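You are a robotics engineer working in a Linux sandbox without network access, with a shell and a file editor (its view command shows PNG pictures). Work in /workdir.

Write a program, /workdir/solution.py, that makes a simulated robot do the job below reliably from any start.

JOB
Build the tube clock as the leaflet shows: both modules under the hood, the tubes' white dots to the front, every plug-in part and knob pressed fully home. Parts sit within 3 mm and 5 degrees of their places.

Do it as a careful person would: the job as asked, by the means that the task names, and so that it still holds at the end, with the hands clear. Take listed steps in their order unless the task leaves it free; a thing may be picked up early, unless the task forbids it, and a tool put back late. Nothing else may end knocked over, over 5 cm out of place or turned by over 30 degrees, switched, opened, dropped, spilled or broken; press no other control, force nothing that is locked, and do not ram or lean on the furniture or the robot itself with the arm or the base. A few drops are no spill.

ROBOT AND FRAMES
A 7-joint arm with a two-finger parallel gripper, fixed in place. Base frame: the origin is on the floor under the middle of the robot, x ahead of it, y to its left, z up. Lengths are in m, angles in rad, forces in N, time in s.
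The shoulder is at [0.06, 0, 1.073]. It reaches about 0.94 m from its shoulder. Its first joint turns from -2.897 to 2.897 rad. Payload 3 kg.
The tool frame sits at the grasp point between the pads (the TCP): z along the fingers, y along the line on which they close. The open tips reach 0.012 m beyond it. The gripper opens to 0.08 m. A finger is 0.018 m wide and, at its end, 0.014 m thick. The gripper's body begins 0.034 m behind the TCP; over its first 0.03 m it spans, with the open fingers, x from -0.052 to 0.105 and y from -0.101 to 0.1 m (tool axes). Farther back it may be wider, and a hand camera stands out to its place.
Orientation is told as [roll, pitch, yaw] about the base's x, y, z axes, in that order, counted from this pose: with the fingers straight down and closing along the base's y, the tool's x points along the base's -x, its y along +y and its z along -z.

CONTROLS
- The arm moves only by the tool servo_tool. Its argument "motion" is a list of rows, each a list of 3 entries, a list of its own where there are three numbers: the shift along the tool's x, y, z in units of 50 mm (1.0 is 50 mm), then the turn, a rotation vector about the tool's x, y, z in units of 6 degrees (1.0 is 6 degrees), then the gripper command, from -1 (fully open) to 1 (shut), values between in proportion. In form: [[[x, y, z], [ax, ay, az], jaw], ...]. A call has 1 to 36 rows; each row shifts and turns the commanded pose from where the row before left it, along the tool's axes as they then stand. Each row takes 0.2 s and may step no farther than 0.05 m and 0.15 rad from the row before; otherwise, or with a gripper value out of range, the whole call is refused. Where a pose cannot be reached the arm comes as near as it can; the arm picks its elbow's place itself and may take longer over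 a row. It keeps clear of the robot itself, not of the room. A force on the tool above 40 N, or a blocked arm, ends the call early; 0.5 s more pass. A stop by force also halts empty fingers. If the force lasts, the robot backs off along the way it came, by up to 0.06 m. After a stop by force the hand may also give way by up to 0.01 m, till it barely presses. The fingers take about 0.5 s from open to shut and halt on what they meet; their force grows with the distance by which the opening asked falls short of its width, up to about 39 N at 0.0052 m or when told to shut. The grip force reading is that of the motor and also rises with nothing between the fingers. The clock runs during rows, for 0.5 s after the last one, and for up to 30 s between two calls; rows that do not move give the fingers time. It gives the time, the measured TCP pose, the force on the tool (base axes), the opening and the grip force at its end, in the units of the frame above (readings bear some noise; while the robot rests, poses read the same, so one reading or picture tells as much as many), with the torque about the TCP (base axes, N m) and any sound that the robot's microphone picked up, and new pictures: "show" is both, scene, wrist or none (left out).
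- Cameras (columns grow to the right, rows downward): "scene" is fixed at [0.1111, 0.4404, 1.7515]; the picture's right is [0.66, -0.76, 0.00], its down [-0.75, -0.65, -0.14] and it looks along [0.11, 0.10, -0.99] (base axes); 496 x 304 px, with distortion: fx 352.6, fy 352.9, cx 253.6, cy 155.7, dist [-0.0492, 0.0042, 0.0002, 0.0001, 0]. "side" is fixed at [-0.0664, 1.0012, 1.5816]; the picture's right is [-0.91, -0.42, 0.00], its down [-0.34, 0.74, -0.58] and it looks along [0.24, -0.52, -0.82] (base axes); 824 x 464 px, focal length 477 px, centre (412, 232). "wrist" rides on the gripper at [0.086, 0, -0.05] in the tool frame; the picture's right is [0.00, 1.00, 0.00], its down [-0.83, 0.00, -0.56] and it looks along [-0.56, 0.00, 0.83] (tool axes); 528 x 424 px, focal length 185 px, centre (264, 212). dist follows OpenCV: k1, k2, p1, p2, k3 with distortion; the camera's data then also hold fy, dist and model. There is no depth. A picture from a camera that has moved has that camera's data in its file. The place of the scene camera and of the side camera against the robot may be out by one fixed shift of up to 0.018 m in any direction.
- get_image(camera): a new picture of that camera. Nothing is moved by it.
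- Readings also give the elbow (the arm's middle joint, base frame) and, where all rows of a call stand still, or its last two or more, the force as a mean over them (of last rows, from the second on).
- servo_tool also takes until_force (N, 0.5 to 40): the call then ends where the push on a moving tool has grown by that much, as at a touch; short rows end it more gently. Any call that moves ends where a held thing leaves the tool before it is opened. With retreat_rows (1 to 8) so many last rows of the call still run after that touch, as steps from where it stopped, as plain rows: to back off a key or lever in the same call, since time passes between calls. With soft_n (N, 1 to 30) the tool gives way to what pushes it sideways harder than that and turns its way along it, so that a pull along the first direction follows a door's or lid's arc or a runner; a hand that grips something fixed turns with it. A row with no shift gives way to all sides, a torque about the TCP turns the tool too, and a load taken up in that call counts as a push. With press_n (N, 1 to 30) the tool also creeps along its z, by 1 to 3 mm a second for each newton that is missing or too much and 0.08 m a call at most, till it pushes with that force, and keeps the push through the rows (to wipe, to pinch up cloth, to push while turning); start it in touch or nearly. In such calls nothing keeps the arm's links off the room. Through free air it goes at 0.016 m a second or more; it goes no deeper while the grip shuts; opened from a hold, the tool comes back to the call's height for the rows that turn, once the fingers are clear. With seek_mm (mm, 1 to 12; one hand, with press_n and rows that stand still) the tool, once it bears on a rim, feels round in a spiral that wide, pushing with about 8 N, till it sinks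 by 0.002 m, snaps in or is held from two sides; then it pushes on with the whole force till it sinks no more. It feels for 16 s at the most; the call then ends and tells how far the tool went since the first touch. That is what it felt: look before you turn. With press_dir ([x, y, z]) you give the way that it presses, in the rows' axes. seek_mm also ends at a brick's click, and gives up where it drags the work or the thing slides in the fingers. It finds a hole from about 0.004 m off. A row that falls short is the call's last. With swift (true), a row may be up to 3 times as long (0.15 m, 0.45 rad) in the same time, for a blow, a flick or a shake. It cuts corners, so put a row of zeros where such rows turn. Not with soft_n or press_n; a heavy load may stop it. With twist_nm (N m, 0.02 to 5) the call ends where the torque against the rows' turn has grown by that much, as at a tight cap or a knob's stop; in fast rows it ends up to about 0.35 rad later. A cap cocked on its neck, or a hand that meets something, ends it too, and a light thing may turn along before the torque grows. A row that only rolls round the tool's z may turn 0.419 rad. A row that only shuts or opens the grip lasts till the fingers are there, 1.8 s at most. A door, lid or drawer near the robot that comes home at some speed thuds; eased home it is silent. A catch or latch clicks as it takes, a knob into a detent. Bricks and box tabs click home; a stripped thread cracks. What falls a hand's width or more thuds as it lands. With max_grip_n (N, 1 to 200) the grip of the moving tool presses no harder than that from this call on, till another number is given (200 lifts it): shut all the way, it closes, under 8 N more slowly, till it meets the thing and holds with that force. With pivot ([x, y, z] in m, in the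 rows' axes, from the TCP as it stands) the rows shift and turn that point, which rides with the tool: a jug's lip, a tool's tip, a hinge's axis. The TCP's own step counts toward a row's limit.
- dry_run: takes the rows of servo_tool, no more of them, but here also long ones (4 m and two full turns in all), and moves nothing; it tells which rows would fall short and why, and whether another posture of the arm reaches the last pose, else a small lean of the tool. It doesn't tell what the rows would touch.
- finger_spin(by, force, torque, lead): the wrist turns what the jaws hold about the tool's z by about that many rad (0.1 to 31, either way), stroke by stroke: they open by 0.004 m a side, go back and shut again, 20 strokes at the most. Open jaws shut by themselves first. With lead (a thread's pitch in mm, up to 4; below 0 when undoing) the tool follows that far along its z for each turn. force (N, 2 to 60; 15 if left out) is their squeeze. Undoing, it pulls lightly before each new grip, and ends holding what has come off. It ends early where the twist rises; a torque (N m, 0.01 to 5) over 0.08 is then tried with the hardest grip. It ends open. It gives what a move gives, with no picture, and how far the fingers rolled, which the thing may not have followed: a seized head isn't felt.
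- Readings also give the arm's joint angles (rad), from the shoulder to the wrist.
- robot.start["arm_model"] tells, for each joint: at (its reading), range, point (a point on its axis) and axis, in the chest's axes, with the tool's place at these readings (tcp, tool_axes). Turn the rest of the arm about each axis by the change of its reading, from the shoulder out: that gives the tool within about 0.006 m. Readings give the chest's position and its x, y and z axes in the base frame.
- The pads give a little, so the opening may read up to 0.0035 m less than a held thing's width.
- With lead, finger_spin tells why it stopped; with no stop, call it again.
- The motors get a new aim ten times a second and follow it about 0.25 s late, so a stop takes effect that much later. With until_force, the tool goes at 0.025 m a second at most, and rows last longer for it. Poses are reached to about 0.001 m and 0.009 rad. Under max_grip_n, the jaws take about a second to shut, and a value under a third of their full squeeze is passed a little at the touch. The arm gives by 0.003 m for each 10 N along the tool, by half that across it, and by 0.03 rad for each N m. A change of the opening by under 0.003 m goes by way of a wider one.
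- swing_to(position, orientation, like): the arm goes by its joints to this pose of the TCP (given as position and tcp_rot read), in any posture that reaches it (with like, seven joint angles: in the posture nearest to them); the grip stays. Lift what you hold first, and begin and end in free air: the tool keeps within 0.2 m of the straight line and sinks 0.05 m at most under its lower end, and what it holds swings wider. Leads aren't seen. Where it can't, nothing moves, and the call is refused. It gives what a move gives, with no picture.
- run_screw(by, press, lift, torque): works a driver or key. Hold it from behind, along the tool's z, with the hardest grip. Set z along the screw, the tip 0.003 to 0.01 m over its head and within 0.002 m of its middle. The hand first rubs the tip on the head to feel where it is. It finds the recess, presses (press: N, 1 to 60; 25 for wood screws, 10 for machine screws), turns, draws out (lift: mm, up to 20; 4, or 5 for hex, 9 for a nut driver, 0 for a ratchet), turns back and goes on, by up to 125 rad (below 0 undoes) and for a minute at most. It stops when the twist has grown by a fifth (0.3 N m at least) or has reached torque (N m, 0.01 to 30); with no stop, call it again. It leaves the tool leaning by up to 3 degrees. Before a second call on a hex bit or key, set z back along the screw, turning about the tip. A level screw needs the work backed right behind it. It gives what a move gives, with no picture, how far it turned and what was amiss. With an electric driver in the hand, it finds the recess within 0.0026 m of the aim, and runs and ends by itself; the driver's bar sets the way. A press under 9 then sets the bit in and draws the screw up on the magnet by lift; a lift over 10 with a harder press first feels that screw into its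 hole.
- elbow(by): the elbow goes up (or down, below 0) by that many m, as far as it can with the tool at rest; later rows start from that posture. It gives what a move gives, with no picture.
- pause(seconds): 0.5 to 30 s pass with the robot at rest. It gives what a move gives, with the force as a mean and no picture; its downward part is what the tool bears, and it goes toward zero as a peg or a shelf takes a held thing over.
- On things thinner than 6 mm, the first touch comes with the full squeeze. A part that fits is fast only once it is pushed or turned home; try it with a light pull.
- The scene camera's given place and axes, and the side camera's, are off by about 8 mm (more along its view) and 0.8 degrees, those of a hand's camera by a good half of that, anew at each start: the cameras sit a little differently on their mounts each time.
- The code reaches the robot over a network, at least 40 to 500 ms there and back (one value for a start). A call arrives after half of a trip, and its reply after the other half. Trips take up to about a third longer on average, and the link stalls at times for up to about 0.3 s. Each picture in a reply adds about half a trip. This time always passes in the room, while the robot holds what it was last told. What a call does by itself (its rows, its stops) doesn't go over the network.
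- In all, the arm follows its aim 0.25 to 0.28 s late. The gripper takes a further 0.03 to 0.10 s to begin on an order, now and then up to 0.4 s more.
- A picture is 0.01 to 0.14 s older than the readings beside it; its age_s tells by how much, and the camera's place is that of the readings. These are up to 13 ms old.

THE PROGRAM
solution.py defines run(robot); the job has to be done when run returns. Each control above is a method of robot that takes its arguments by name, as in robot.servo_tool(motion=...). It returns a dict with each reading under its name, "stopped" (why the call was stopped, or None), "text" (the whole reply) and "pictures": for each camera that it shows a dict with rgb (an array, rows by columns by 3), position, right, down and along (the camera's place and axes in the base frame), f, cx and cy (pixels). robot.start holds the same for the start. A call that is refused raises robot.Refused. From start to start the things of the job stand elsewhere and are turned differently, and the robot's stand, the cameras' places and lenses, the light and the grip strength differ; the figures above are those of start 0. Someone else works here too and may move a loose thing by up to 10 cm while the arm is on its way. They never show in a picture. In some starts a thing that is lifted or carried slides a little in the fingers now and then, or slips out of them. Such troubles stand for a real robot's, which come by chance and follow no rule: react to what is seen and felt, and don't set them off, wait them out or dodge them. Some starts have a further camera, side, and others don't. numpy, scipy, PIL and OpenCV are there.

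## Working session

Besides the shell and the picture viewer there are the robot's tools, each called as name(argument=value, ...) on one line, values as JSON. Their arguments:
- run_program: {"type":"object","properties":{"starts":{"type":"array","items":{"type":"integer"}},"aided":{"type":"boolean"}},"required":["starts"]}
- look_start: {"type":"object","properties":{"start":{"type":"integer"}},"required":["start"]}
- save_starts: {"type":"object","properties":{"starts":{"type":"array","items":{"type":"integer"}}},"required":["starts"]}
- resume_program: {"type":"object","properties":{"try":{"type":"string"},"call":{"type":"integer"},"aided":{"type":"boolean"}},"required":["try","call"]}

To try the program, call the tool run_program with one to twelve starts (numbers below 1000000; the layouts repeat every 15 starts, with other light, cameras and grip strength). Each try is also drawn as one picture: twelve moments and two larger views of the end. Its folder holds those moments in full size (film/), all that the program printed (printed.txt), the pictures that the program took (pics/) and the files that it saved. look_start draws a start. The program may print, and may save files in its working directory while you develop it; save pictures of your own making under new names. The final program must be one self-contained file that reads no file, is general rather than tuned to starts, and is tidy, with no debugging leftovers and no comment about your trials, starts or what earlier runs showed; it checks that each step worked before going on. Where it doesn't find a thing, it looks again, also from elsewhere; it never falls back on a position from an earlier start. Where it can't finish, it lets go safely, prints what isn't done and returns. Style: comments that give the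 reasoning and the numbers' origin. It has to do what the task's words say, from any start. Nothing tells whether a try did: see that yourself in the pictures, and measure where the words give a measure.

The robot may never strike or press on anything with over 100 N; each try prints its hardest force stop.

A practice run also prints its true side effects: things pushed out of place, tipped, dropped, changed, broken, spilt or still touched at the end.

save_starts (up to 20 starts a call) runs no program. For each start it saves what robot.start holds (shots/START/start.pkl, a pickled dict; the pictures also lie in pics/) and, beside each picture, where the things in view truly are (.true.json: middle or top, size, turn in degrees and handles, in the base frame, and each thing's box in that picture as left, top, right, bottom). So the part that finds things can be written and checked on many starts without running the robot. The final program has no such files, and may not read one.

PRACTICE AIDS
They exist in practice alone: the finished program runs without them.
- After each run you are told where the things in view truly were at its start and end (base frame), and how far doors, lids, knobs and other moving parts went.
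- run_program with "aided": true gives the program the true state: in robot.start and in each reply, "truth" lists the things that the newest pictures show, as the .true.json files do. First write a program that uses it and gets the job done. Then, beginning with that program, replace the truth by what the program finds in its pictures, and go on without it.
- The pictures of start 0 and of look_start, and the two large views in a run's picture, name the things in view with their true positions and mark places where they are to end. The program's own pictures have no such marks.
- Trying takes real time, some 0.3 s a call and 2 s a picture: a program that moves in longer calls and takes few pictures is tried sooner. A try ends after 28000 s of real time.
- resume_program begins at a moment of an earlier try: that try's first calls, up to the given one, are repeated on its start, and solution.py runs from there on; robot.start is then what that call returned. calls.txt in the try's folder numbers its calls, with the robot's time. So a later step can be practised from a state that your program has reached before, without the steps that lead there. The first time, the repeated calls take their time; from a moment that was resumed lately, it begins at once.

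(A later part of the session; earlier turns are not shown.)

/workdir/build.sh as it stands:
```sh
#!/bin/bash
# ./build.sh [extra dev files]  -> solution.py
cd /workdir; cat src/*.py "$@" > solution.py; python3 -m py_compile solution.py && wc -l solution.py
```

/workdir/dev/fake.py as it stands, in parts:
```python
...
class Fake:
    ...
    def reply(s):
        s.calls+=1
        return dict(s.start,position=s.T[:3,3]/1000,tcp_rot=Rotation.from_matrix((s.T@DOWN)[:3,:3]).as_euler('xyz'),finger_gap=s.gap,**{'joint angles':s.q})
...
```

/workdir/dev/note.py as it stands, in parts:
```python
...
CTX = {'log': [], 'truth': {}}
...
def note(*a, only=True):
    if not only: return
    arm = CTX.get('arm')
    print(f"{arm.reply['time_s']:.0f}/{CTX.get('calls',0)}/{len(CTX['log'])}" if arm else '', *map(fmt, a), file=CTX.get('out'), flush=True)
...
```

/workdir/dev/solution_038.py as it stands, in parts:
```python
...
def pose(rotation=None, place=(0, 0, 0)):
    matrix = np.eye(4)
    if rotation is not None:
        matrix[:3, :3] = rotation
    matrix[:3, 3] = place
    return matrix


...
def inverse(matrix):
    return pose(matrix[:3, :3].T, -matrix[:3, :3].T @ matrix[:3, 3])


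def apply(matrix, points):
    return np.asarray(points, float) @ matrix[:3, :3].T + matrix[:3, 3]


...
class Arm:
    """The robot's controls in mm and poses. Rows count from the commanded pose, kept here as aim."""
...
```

run_program(starts=[170,171,172,173,174,175,176,177,178,179,180,184])

```text
start 170: the program ran to its end; ended at 846 s after 401 calls; force stops 0; side effects: none; picture: runs/038_start170/film.png
truly, at the start (base frame, m): clock hood middle [0.269, 0.509, 0.766], turned -45.0 degrees; blue power module middle [0.417, 0.339, 0.762], turned -45.0 degrees; purple timer module middle [0.099, 0.658, 0.762], turned -45.0 degrees; number tube middle [0.156, 0.82, 0.786], turned -45.0 degrees; number tube middle [0.205, 0.771, 0.786], turned -45.0 degrees; number tube middle [0.53, 0.445, 0.786], turned -45.0 degrees; number tube middle [0.614, 0.439, 0.761], turned -35.0 degrees; colon lamp middle [0.03, 0.646, 0.779], turned -127.0 degrees; brass knob middle [0.092, 0.757, 0.758], turned -45.0 degrees; brass knob middle [0.479, 0.358, 0.758], turned -2.0 degrees; clock board middle [0.318, 0.559, 0.75], turned -45.0 degrees; clock base middle [0.361, 0.601, 0.783], turned -45.0 degrees
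truly, at the end (base frame, m): clock hood middle [0.36, 0.601, 0.788], turned -45.0 degrees; blue power module middle [0.281, 0.68, 0.786], turned -45.0 degrees; purple timer module middle [0.439, 0.522, 0.786], turned -45.0 degrees; number tube middle [0.31, 0.652, 0.831], turned -45.0 degrees; number tube middle [0.411, 0.55, 0.83], turned -45.0 degrees; number tube middle [0.336, 0.625, 0.831], turned -46.0 degrees; number tube middle [0.384, 0.577, 0.83], turned -45.0 degrees; colon lamp middle [0.36, 0.601, 0.825], turned 135.0 degrees; brass knob middle [0.259, 0.703, 0.814], turned 168.0 degrees; brass knob middle [0.462, 0.499, 0.814], turned -88.0 degrees; clock base middle [0.36, 0.601, 0.783], turned -45.0 degrees; clock board middle [0.318, 0.559, 0.75], turned -45.0 degrees; clock leaflet middle [0.544, 0.773, 0.873], turned -40.0 degrees
The clock is built.

start 171: the program ran to its end; ended at 874 s after 423 calls; force stops 0; side effects: none; picture: runs/038_start171/film.png
truly, at the start (base frame, m): clock hood middle [0.198, 0.509, 0.766], turned -45.0 degrees; blue power module middle [0.346, 0.339, 0.762], turned -45.0 degrees; purple timer module middle [0.028, 0.658, 0.762], turned -45.0 degrees; number tube middle [0.085, 0.82, 0.786], turned -45.0 degrees; number tube middle [0.159, 0.77, 0.784], turned 71.0 degrees; number tube middle [0.46, 0.445, 0.786], turned -45.0 degrees; number tube middle [0.509, 0.396, 0.786], turned -45.0 degrees; colon lamp middle [0.305, 0.684, 0.779], turned -165.0 degrees; brass knob middle [0.021, 0.757, 0.758], turned -45.0 degrees; brass knob middle [0.421, 0.376, 0.758], turned 128.0 degrees
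truly, at the end (base frame, m): clock hood middle [0.29, 0.601, 0.788], turned -45.0 degrees; blue power module middle [0.211, 0.68, 0.786], turned -44.0 degrees; purple timer module middle [0.369, 0.522, 0.786], turned -45.0 degrees; number tube middle [0.239, 0.652, 0.831], turned -45.0 degrees; number tube middle [0.341, 0.55, 0.831], turned -44.0 degrees; number tube middle [0.314, 0.577, 0.831], turned -45.0 degrees; number tube middle [0.266, 0.625, 0.83], turned -45.0 degrees; colon lamp middle [0.29, 0.601, 0.825], turned 136.0 degrees; brass knob middle [0.188, 0.703, 0.814], turned 14.0 degrees; brass knob middle [0.392, 0.499, 0.814], turned 103.0 degrees; clock base middle [0.29, 0.601, 0.783], turned -45.0 degrees; clock board middle [0.248, 0.559, 0.75], turned -45.0 degrees; clock leaflet middle [0.503, 0.794, 0.873], turned -58.0 degrees
Setback: the knob is not in the hand.
The clock is built.

start 172: the program ran to its end; ended at 704 s after 392 calls; force stops 0; side effects: none; picture: runs/038_start172/film.png
truly, at the start (base frame, m): clock hood middle [0.233, 0.332, 0.766], turned -45.0 degrees; blue power module middle [0.382, 0.163, 0.762], turned -45.0 degrees; purple timer module middle [0.064, 0.481, 0.762], turned -45.0 degrees; number tube middle [0.12, 0.643, 0.786], turned -45.0 degrees; number tube middle [0.17, 0.594, 0.786], turned -45.0 degrees; number tube middle [0.495, 0.269, 0.786], turned -45.0 degrees; number tube middle [0.544, 0.219, 0.786], turned -45.0 degrees; colon lamp middle [0.31, 0.558, 0.779], turned 6.0 degrees; brass knob middle [0.043, 0.586, 0.758], turned -14.0 degrees; brass knob middle [0.46, 0.177, 0.758], turned -45.0 degrees; clock base middle [0.325, 0.424, 0.783], turned -45.0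 degrees; clock board middle [0.283, 0.382, 0.75], turned -45.0 degrees
truly, at the end (base frame, m): clock hood middle [0.325, 0.424, 0.788], turned -45.0 degrees; blue power module middle [0.246, 0.504, 0.786], turned -45.0 degrees; purple timer module middle [0.404, 0.345, 0.786], turned -45.0 degrees; number tube middle [0.274, 0.475, 0.83], turned -45.0 degrees; number tube middle [0.376, 0.373, 0.83], turned -45.0 degrees; number tube middle [0.349, 0.4, 0.83], turned -44.0 degrees; number tube middle [0.301, 0.448, 0.83], turned -45.0 degrees; colon lamp middle [0.325, 0.424, 0.825], turned -45.0 degrees; brass knob middle [0.223, 0.526, 0.814], turned 49.0 degrees; brass knob middle [0.427, 0.322, 0.814], turned -33.0 degrees; clock base middle [0.325, 0.424, 0.783], turned -45.0 degrees; clock board middle [0.283, 0.382, 0.75], turned -45.0 degrees; clock leaflet middle [0.571, 0.577, 0.873], turned -44.0 degrees
The clock is built.

start 173: the program ran to its end; ended at 937 s after 495 calls; force stops 0; side effects: none; picture: runs/038_start173/film.png
truly, at the start (base frame, m): clock hood middle [0.163, 0.474, 0.766], turned -45.0 degrees; blue power module middle [0.331, 0.313, 0.76], turned -149.0 degrees; purple timer module middle [0.001, 0.655, 0.76], turned -83.0 degrees; number tube middle [0.093, 0.825, 0.761], turned -54.0 degrees; number tube middle [0.099, 0.735, 0.786], turned -45.0 degrees; number tube middle [0.424, 0.41, 0.786], turned -45.0 degrees; number tube middle [0.474, 0.361, 0.786], turned -45.0 degrees; colon lamp middle [0.077, 0.663, 0.779], turned 141.0 degrees; brass knob middle [-0.013, 0.73, 0.758], turned -36.0 degrees; brass knob middle [0.389, 0.318, 0.758], turned -45.0 degrees; clock board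 middle [0.212, 0.523, 0.75], turned -45.0 degrees; clock base middle [0.255, 0.566, 0.783], turned -45.0 degrees
truly, at the end (base frame, m): clock hood middle [0.254, 0.565, 0.788], turned -45.0 degrees; blue power module middle [0.175, 0.645, 0.786], turned -45.0 degrees; purple timer module middle [0.333, 0.486, 0.786], turned -45.0 degrees; number tube middle [0.278, 0.542, 0.83], turned -45.0 degrees; number tube middle [0.203, 0.617, 0.83], turned -45.0 degrees; number tube middle [0.23, 0.59, 0.83], turned -46.0 degrees; number tube middle [0.305, 0.515, 0.831], turned -45.0 degrees; colon lamp middle [0.254, 0.566, 0.825], turned 137.0 degrees; brass knob middle [0.152, 0.667, 0.814], turned 131.0 degrees; brass knob middle [0.356, 0.464, 0.814], turned -22.0 degrees; clock base middle [0.254, 0.566, 0.783], turned -45.0 degrees; clock board middle [0.212, 0.523, 0.75], turned -45.0 degrees; clock leaflet middle [0.441, 0.766, 0.873], turned -37.0 degrees
The clock is built.

start 174: the program ran to its end; ended at 736 s after 437 calls; force stops 0; side effects: none; picture: runs/038_start174/film.png
truly, at the start (base frame, m): clock hood middle [0.269, 0.438, 0.766], turned -45.0 degrees; blue power module middle [0.429, 0.304, 0.76], turned -50.0 degrees; purple timer module middle [0.119, 0.582, 0.761], turned 25.0 degrees; number tube middle [0.156, 0.75, 0.786], turned -45.0 degrees; number tube middle [0.205, 0.7, 0.786], turned -45.0 degrees; number tube middle [0.53, 0.375, 0.786], turned -45.0 degrees; number tube middle [0.58, 0.325, 0.786], turned -45.0 degrees; colon lamp middle [0.191, 0.421, 0.779], turned -153.0 degrees; brass knob middle [0.092, 0.686, 0.758], turned -45.0 degrees; brass knob middle [0.495, 0.283, 0.758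], turned -45.0 degrees; clock board middle [0.318, 0.488, 0.75], turned -45.0 degrees; clock base middle [0.361, 0.53, 0.783], turned -45.0 degrees
truly, at the end (base frame, m): clock hood middle [0.361, 0.53, 0.788], turned -45.0 degrees; blue power module middle [0.282, 0.609, 0.786], turned -45.0 degrees; purple timer module middle [0.44, 0.451, 0.786], turned -45.0 degrees; number tube middle [0.31, 0.581, 0.83], turned -45.0 degrees; number tube middle [0.412, 0.479, 0.83], turned -45.0 degrees; number tube middle [0.385, 0.506, 0.83], turned -45.0 degrees; number tube middle [0.337, 0.554, 0.831], turned -45.0 degrees; colon lamp middle [0.361, 0.53, 0.825], turned 135.0 degrees; brass knob middle [0.259, 0.632, 0.814], turned 47.0 degrees; brass knob middle [0.462, 0.428, 0.814], turned 12.0 degrees; clock base middle [0.361, 0.53, 0.783], turned -45.0 degrees; clock board middle [0.318, 0.488, 0.75], turned -45.0 degrees; clock leaflet middle [0.551, 0.703, 0.873], turned -40.0 degrees
The clock is built.

start 175: the program ran to its end; ended at 738 s after 390 calls; force stops 0; side effects: none; picture: runs/038_start175/film.png
truly, at the start (base frame, m): clock hood middle [0.269, 0.438, 0.766], turned -45.0 degrees; blue power module middle [0.417, 0.269, 0.762], turned -45.0 degrees; purple timer module middle [0.099, 0.587, 0.762], turned -45.0 degrees; number tube middle [0.156, 0.75, 0.786], turned -45.0 degrees; number tube middle [0.205, 0.7, 0.786], turned -45.0 degrees; number tube middle [0.53, 0.375, 0.786], turned -45.0 degrees; number tube middle [0.529, 0.3, 0.761], turned -61.0 degrees; colon lamp middle [0.057, 0.651, 0.779], turned -63.0 degrees; brass knob middle [0.092, 0.686, 0.758], turned -45.0 degrees; brass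 knob middle [0.479, 0.283, 0.758], turned -93.0 degrees
truly, at the end (base frame, m): clock hood middle [0.359, 0.528, 0.788], turned -44.0 degrees; blue power module middle [0.279, 0.607, 0.786], turned -45.0 degrees; purple timer module middle [0.439, 0.45, 0.786], turned -44.0 degrees; number tube middle [0.307, 0.579, 0.831], turned -44.0 degrees; number tube middle [0.411, 0.478, 0.83], turned -43.0 degrees; number tube middle [0.335, 0.552, 0.831], turned -43.0 degrees; number tube middle [0.384, 0.505, 0.83], turned -43.0 degrees; colon lamp middle [0.359, 0.528, 0.826], turned 136.0 degrees; brass knob middle [0.256, 0.629, 0.814], turned 47.0 degrees; brass knob middle [0.462, 0.428, 0.814], turned -36.0 degrees; clock base middle [0.359, 0.528, 0.783], turned -44.0 degrees; clock board middle [0.318, 0.488, 0.75], turned -45.0 degrees; clock leaflet middle [0.504, 0.756, 0.873], turned -53.0 degrees
The clock is built.

start 176: the program ran to its end; ended at 950 s after 482 calls; force stops 0; side effects: none; picture: runs/038_start176/film.png
truly, at the start (base frame, m): clock hood middle [0.233, 0.544, 0.766], turned -45.0 degrees; blue power module middle [0.382, 0.375, 0.762], turned -45.0 degrees; purple timer module middle [0.064, 0.693, 0.762], turned -45.0 degrees; number tube middle [0.12, 0.856, 0.786], turned -45.0 degrees; number tube middle [0.17, 0.806, 0.786], turned -45.0 degrees; number tube middle [0.495, 0.481, 0.786], turned -45.0 degrees; number tube middle [0.544, 0.431, 0.786], turned -45.0 degrees; colon lamp middle [0.025, 0.745, 0.779], turned -130.0 degrees; brass knob middle [0.057, 0.792, 0.758], turned -45.0 degrees; brass knob middle [0.46, 0.389, 0.758], turned -45.0 degrees
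truly, at the end (base frame, m): clock hood middle [0.326, 0.637, 0.788], turned -45.0 degrees; blue power module middle [0.246, 0.716, 0.786], turned -45.0 degrees; purple timer module middle [0.405, 0.558, 0.786], turned -45.0 degrees; number tube middle [0.275, 0.687, 0.831], turned -46.0 degrees; number tube middle [0.377, 0.586, 0.831], turned -45.0 degrees; number tube middle [0.35, 0.613, 0.83], turned -44.0 degrees; number tube middle [0.301, 0.661, 0.83], turned -47.0 degrees; colon lamp middle [0.326, 0.637, 0.825], turned 135.0 degrees; brass knob middle [0.224, 0.738, 0.814], turned -61.0 degrees; brass knob middle [0.428, 0.535, 0.814], turned 31.0 degrees; clock base middle [0.326, 0.637, 0.783], turned -45.0 degrees; clock board middle [0.283, 0.594, 0.75], turned -45.0 degrees; clock leaflet middle [0.538, 0.836, 0.873], turned -38.0 degrees
Setback: the purple module does not show in the hand as it should.
Setback: the purple module does not show in the hand as it should.
Setback: a swing fell short: the held thing left the tool; the commanded pose is now the measured one.
Setback: the number tube has slid by 8 mm and swung by 0 degrees.
The clock is built.

start 177: the program ran to its end; ended at 729 s after 377 calls; force stops 1, the hardest at 40 N; side effects: none; picture: runs/038_start177/film.png
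truly, at the start (base frame, m): clock hood middle [0.269, 0.368, 0.766], turned -45.0 degrees; blue power module middle [0.417, 0.198, 0.762], turned -45.0 degrees; purple timer module middle [0.103, 0.541, 0.76], turned -167.0 degrees; number tube middle [0.156, 0.679, 0.786], turned -45.0 degrees; number tube middle [0.205, 0.629, 0.786], turned -45.0 degrees; number tube middle [0.531, 0.304, 0.786], turned -45.0 degrees; number tube middle [0.558, 0.304, 0.761], turned 26.0 degrees; colon lamp middle [0.192, 0.365, 0.779], turned -89.0 degrees; brass knob middle [0.092, 0.615, 0.758], turned -45.0 degrees; brass knob middle [0.495, 0.212, 0.758], turned -45.0 degrees; clock base middle [0.361, 0.46, 0.783], turned -45.0 degrees; clock board middle [0.318, 0.417, 0.75], turned -45.0 degrees
truly, at the end (base frame, m): clock hood middle [0.361, 0.46, 0.788], turned -45.0 degrees; blue power module middle [0.281, 0.539, 0.786], turned -45.0 degrees; purple timer module middle [0.44, 0.38, 0.786], turned -45.0 degrees; number tube middle [0.31, 0.511, 0.83], turned -44.0 degrees; number tube middle [0.411, 0.409, 0.83], turned -44.0 degrees; number tube middle [0.337, 0.484, 0.83], turned -44.0 degrees; number tube middle [0.385, 0.436, 0.83], turned -45.0 degrees; colon lamp middle [0.361, 0.46, 0.825], turned 135.0 degrees; brass knob middle [0.259, 0.562, 0.814], turned 14.0 degrees; brass knob middle [0.462, 0.358, 0.814], turned 55.0 degrees; clock base middle [0.361, 0.46, 0.783], turned -45.0 degrees; clock board middle [0.318, 0.417, 0.75], turned -45.0 degrees; clock leaflet middle [0.55, 0.667, 0.873], turned -61.0 degrees
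The clock is built.

start 178: the program ran to its end; ended at 849 s after 472 calls; force stops 0; side effects: none; picture: runs/038_start178/film.png
truly, at the start (base frame, m): clock hood middle [0.339, 0.438, 0.766], turned -45.0 degrees; blue power module middle [0.494, 0.256, 0.763], turned 43.0 degrees; purple timer module middle [0.17, 0.587, 0.762], turned -45.0 degrees; number tube middle [0.284, 0.736, 0.761], turned -103.0 degrees; number tube middle [0.276, 0.7, 0.786], turned -45.0 degrees; number tube middle [0.601, 0.375, 0.786], turned -45.0 degrees; number tube middle [0.651, 0.325, 0.786], turned -45.0 degrees; colon lamp middle [0.259, 0.602, 0.779], turned 38.0 degrees; brass knob middle [0.163, 0.686, 0.758], turned -45.0 degrees; brass knob middle [0.566, 0.283, 0.758], turned -45.0 degrees; clock base middle [0.431, 0.53, 0.783], turned -45.0 degrees; clock board middle [0.389, 0.488, 0.75], turned -45.0 degrees; clock leaflet middle [0.659, 0.664, 0.873], turned -51.0 degrees
truly, at the end (base frame, m): clock hood middle [0.431, 0.53, 0.788], turned -45.0 degrees; blue power module middle [0.352, 0.609, 0.786], turned -45.0 degrees; purple timer module middle [0.511, 0.451, 0.786], turned -45.0 degrees; number tube middle [0.455, 0.506, 0.831], turned -45.0 degrees; number tube middle [0.38, 0.581, 0.83], turned -44.0 degrees; number tube middle [0.407, 0.554, 0.831], turned -45.0 degrees; number tube middle [0.482, 0.479, 0.83], turned -45.0 degrees; colon lamp middle [0.431, 0.53, 0.825], turned -44.0 degrees; brass knob middle [0.329, 0.632, 0.814], turned -150.0 degrees; brass knob middle [0.533, 0.428, 0.814], turned -15.0 degrees; clock base middle [0.431, 0.53, 0.783], turned -45.0 degrees; clock board middle [0.389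, 0.488, 0.75], turned -45.0 degrees; clock leaflet middle [0.659, 0.664, 0.873], turned -51.0 degrees
The clock is built.

start 179: the program ran to its end; ended at 804 s after 439 calls; force stops 0; side effects: none; picture: runs/038_start179/film.png
truly, at the start (base frame, m): clock hood middle [0.163, 0.403, 0.766], turned -45.0 degrees; blue power module middle [0.311, 0.233, 0.762], turned -45.0 degrees; purple timer module middle [-0.007, 0.551, 0.762], turned -45.0 degrees; number tube middle [0.049, 0.714, 0.786], turned -45.0 degrees; number tube middle [0.099, 0.665, 0.786], turned -45.0 degrees; number tube middle [0.424, 0.339, 0.786], turned -45.0 degrees; number tube middle [0.447, 0.236, 0.761], turned -32.0 degrees; colon lamp middle [0.112, 0.736, 0.779], turned 4.0 degrees; brass knob middle [-0.014, 0.651, 0.758], turned -45.0 degrees; brass knob middle [0.389, 0.247, 0.758], turned -45.0 degrees
truly, at the end (base frame, m): clock hood middle [0.255, 0.495, 0.788], turned -45.0 degrees; blue power module middle [0.175, 0.574, 0.786], turned -45.0 degrees; purple timer module middle [0.334, 0.416, 0.786], turned -45.0 degrees; number tube middle [0.204, 0.546, 0.83], turned -45.0 degrees; number tube middle [0.305, 0.444, 0.83], turned -45.0 degrees; number tube middle [0.23, 0.519, 0.83], turned -46.0 degrees; number tube middle [0.278, 0.471, 0.831], turned -45.0 degrees; colon lamp middle [0.255, 0.495, 0.825], turned -45.0 degrees; brass knob middle [0.153, 0.597, 0.814], turned 46.0 degrees; brass knob middle [0.356, 0.393, 0.814], turned 31.0 degrees; clock base middle [0.255, 0.495, 0.783], turned -45.0 degrees; clock board middle [0.212, 0.453, 0.75], turned -45.0 degrees; clock leaflet middle [0.474, 0.658, 0.873],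 turned -53.0 degrees
The clock is built.

start 180: the program ran to its end; ended at 937 s after 536 calls; force stops 0; side effects: none; picture: runs/038_start180/film.png
truly, at the start (base frame, m): clock hood middle [0.198, 0.509, 0.766], turned -45.0 degrees; blue power module middle [0.346, 0.339, 0.762], turned -45.0 degrees; purple timer module middle [0.028, 0.658, 0.762], turned -45.0 degrees; number tube middle [0.085, 0.82, 0.786], turned -45.0 degrees; number tube middle [0.134, 0.771, 0.786], turned -45.0 degrees; number tube middle [0.46, 0.445, 0.786], turned -45.0 degrees; number tube middle [0.469, 0.35, 0.761], turned 154.0 degrees; colon lamp middle [-0.07, 0.79, 0.769], turned -20.0 degrees; brass knob middle [0.017, 0.775, 0.758], turned -27.0 degrees; brass knob middle [0.444, 0.356, 0.758], turned -103.0 degrees; clock base middle [0.29, 0.601, 0.783], turned -45.0 degrees; clock board middle [0.247, 0.559, 0.75], turned -45.0 degrees
truly, at the end (base frame, m): clock hood middle [0.289, 0.598, 0.788], turned -45.0 degrees; blue power module middle [0.21, 0.678, 0.786], turned -45.0 degrees; purple timer module middle [0.368, 0.52, 0.786], turned -44.0 degrees; number tube middle [0.238, 0.649, 0.83], turned -45.0 degrees; number tube middle [0.34, 0.548, 0.83], turned -44.0 degrees; number tube middle [0.265, 0.623, 0.83], turned -46.0 degrees; number tube middle [0.313, 0.574, 0.83], turned -45.0 degrees; colon lamp middle [0.289, 0.599, 0.825], turned 136.0 degrees; brass knob middle [0.187, 0.7, 0.814], turned 60.0 degrees; brass knob middle [0.391, 0.497, 0.814], turned -31.0 degrees; clock base middle [0.289, 0.599, 0.783], turned -45.0 degrees; clock board middle [0.248, 0.559, 0.75], turned -45.0 degrees; clock leaflet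 middle [0.463, 0.795, 0.873], turned -49.0 degrees
The clock is built.

start 184: the program ran to its end; ended at 1335 s after 684 calls; force stops 0; side effects: none; picture: runs/038_start184/film.png
truly, at the start (base frame, m): clock hood middle [0.233, 0.474, 0.766], turned -45.0 degrees; blue power module middle [0.378, 0.325, 0.76], turned 47.0 degrees; purple timer module middle [0.087, 0.642, 0.76], turned 7.0 degrees; number tube middle [0.12, 0.785, 0.786], turned -45.0 degrees; number tube middle [0.17, 0.735, 0.786], turned -45.0 degrees; number tube middle [0.46, 0.436, 0.774], turned 155.0 degrees; number tube middle [0.556, 0.435, 0.761], turned 31.0 degrees; colon lamp middle [0.112, 0.718, 0.779], turned 8.0 degrees; brass knob middle [0.057, 0.721, 0.758], turned -45.0 degrees; brass knob middle [0.462, 0.344, 0.758], turned -5.0 degrees; clock base middle [0.325, 0.566, 0.783], turned -45.0 degrees; clock board middle [0.283, 0.523, 0.75], turned -45.0 degrees; clock leaflet middle [0.604, 0.672, 0.873], turned -29.0 degrees
truly, at the end (base frame, m): clock hood middle [0.325, 0.563, 0.788], turned -46.0 degrees; blue power module middle [0.247, 0.644, 0.786], turned -46.0 degrees; purple timer module middle [0.403, 0.483, 0.786], turned -47.0 degrees; number tube middle [0.274, 0.615, 0.831], turned -45.0 degrees; number tube middle [0.375, 0.512, 0.83], turned -46.0 degrees; number tube middle [0.301, 0.588, 0.83], turned -45.0 degrees; number tube middle [0.349, 0.539, 0.83], turned -46.0 degrees; colon lamp middle [0.325, 0.563, 0.825], turned -47.0 degrees; brass knob middle [0.224, 0.667, 0.814], turned 47.0 degrees; brass knob middle [0.425, 0.46, 0.814], turned 36.0 degrees; clock base middle [0.325, 0.563, 0.783],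 turned -46.0 degrees; clock board middle [0.283, 0.524, 0.75], turned -45.0 degrees; clock leaflet middle [0.604, 0.672, 0.873], turned -29.0 degrees
Setback: something has been moved.
The clock is built.
```

```bash
cd /workdir; ls runs/038_start177; cat runs/038_start177/printed.txt | cut -c1-200 | head; head -5 runs/038_start177/calls.txt; grep -n -i -v -E '^[0-9]+ [0-9.]+ s (swing_to|servo_tool)$' runs/038_start177/calls.txt | head -40; ls runs/038_start177/pics | head -8; cat summ.py | head -30
```

```text
calls.txt
film
film.png
pics
printed.txt
solution.py
The clock is built.
1 3.1 s swing_to
2 4.0 s servo_tool
3 6.3 s swing_to
4 7.2 s servo_tool
5 11.4 s swing_to
000_scene.json
000_scene.png
000_side.json
000_side.png
000_wrist.json
000_wrist.png
002_wrist.json
002_wrist.png
import pickle,json,sys,glob,numpy as np,os
for i in map(int,sys.argv[1:]):
    s=pickle.load(open(f'shots/{i}/start.pkl','rb'))
    seen={}
    for f in sorted(glob.glob(f'shots/{i}/pics/*.true.json')):
        for t in json.load(open(f))['things']:
            seen[(t['name'],tuple(t['centre']))]=t
    h=[t for t in seen.values() if t['name']=='clock hood'][0]
    a=np.radians(h['yaw']); R=np.array([[np.cos(a),np.sin(a)],[-np.sin(a),np.cos(a)]])
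    o=np.array(h['centre'][:2])+R.T@[0,0.07]
    out=[]
    for k,t in sorted(seen.items()):
        if t['name'] in('clock hood','clock base','clock board'): continue
        p=R@(np.array(t['centre'][:2])-o)*1000
        if t['yaw']==-45 and t['tilt']==0 and i!=1: continue
        out.append(f"{t['name'].split()[0]}({p[0]:.0f},{p[1]:.0f},{t['centre'][2]*1000-750:.0f} y{t['yaw']+45:.0f} t{t['tilt']})")
    print(i,i%15,o.round(3),h['yaw'],len(s['pictures']),s['position'],' '.join(out))
```

View /workdir/runs/038_start177/film.png

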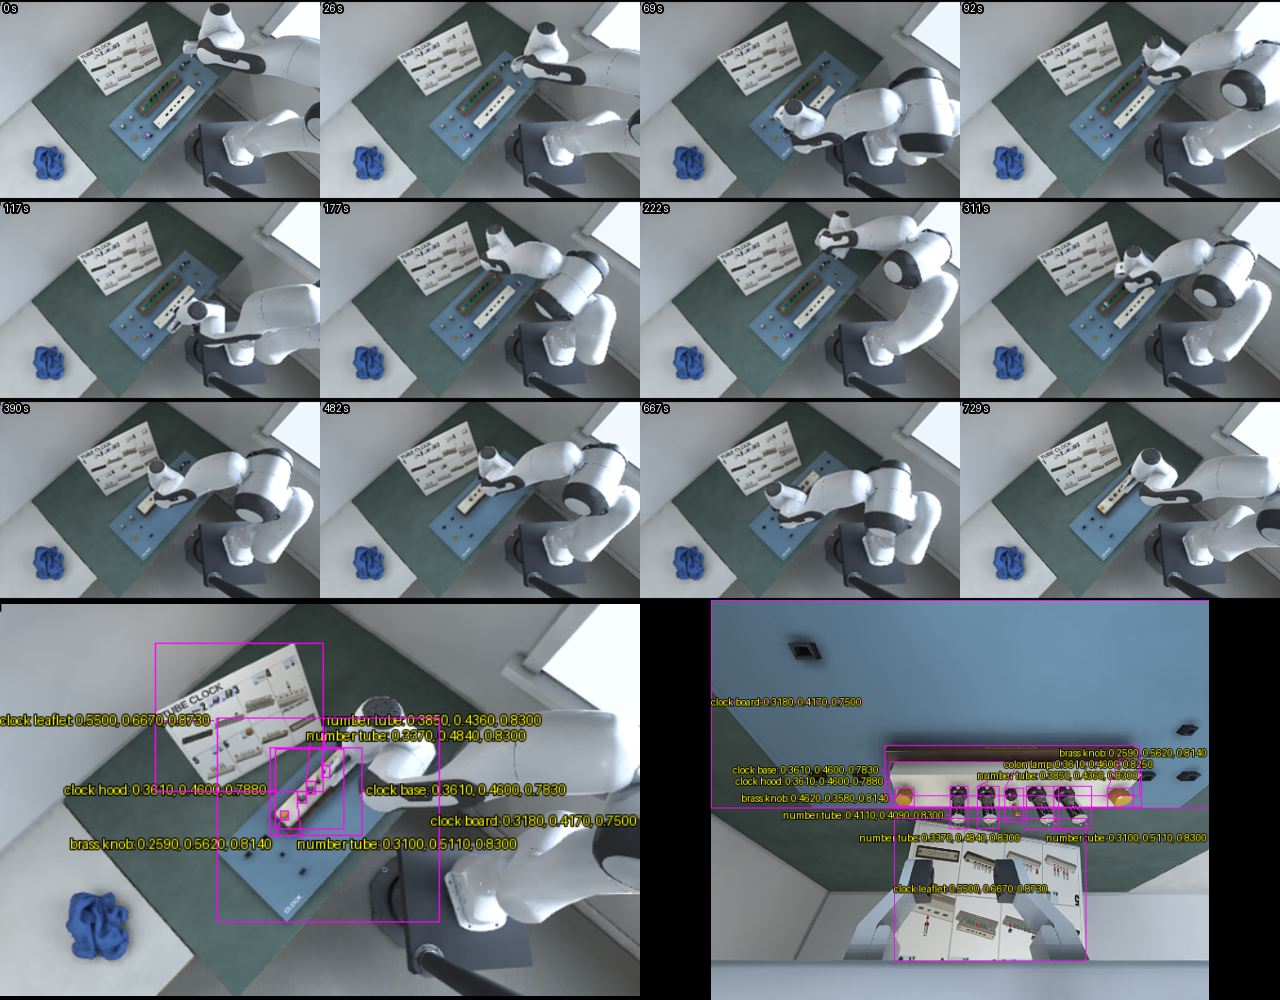

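```bash
cd /workdir; cat >> dev/note.py <<'EOF'
_move = Arm.move
def move(self, path, *a, **k):
    ok = _move(self, path, *a, **k); s = self.reply['stopped']
    if s and 'as much as was asked' not in s or np.linalg.norm(self.force[:2]) > 5:
        import sys
        f = sys._getframe(1)
        note('    MOVE', f.f_code.co_name, f.f_back.f_code.co_name, {x: k[x] for x in k if x != 'press_dir'}, self.force, *((apply(inverse(CTX['bench'].mat.pose), self.pose[:3,3]),) if CTX.get('bench') else ()))
    return ok
Arm.move = move
EOF
./build.sh dev/note.py
```

```text
2283 solution.py
```

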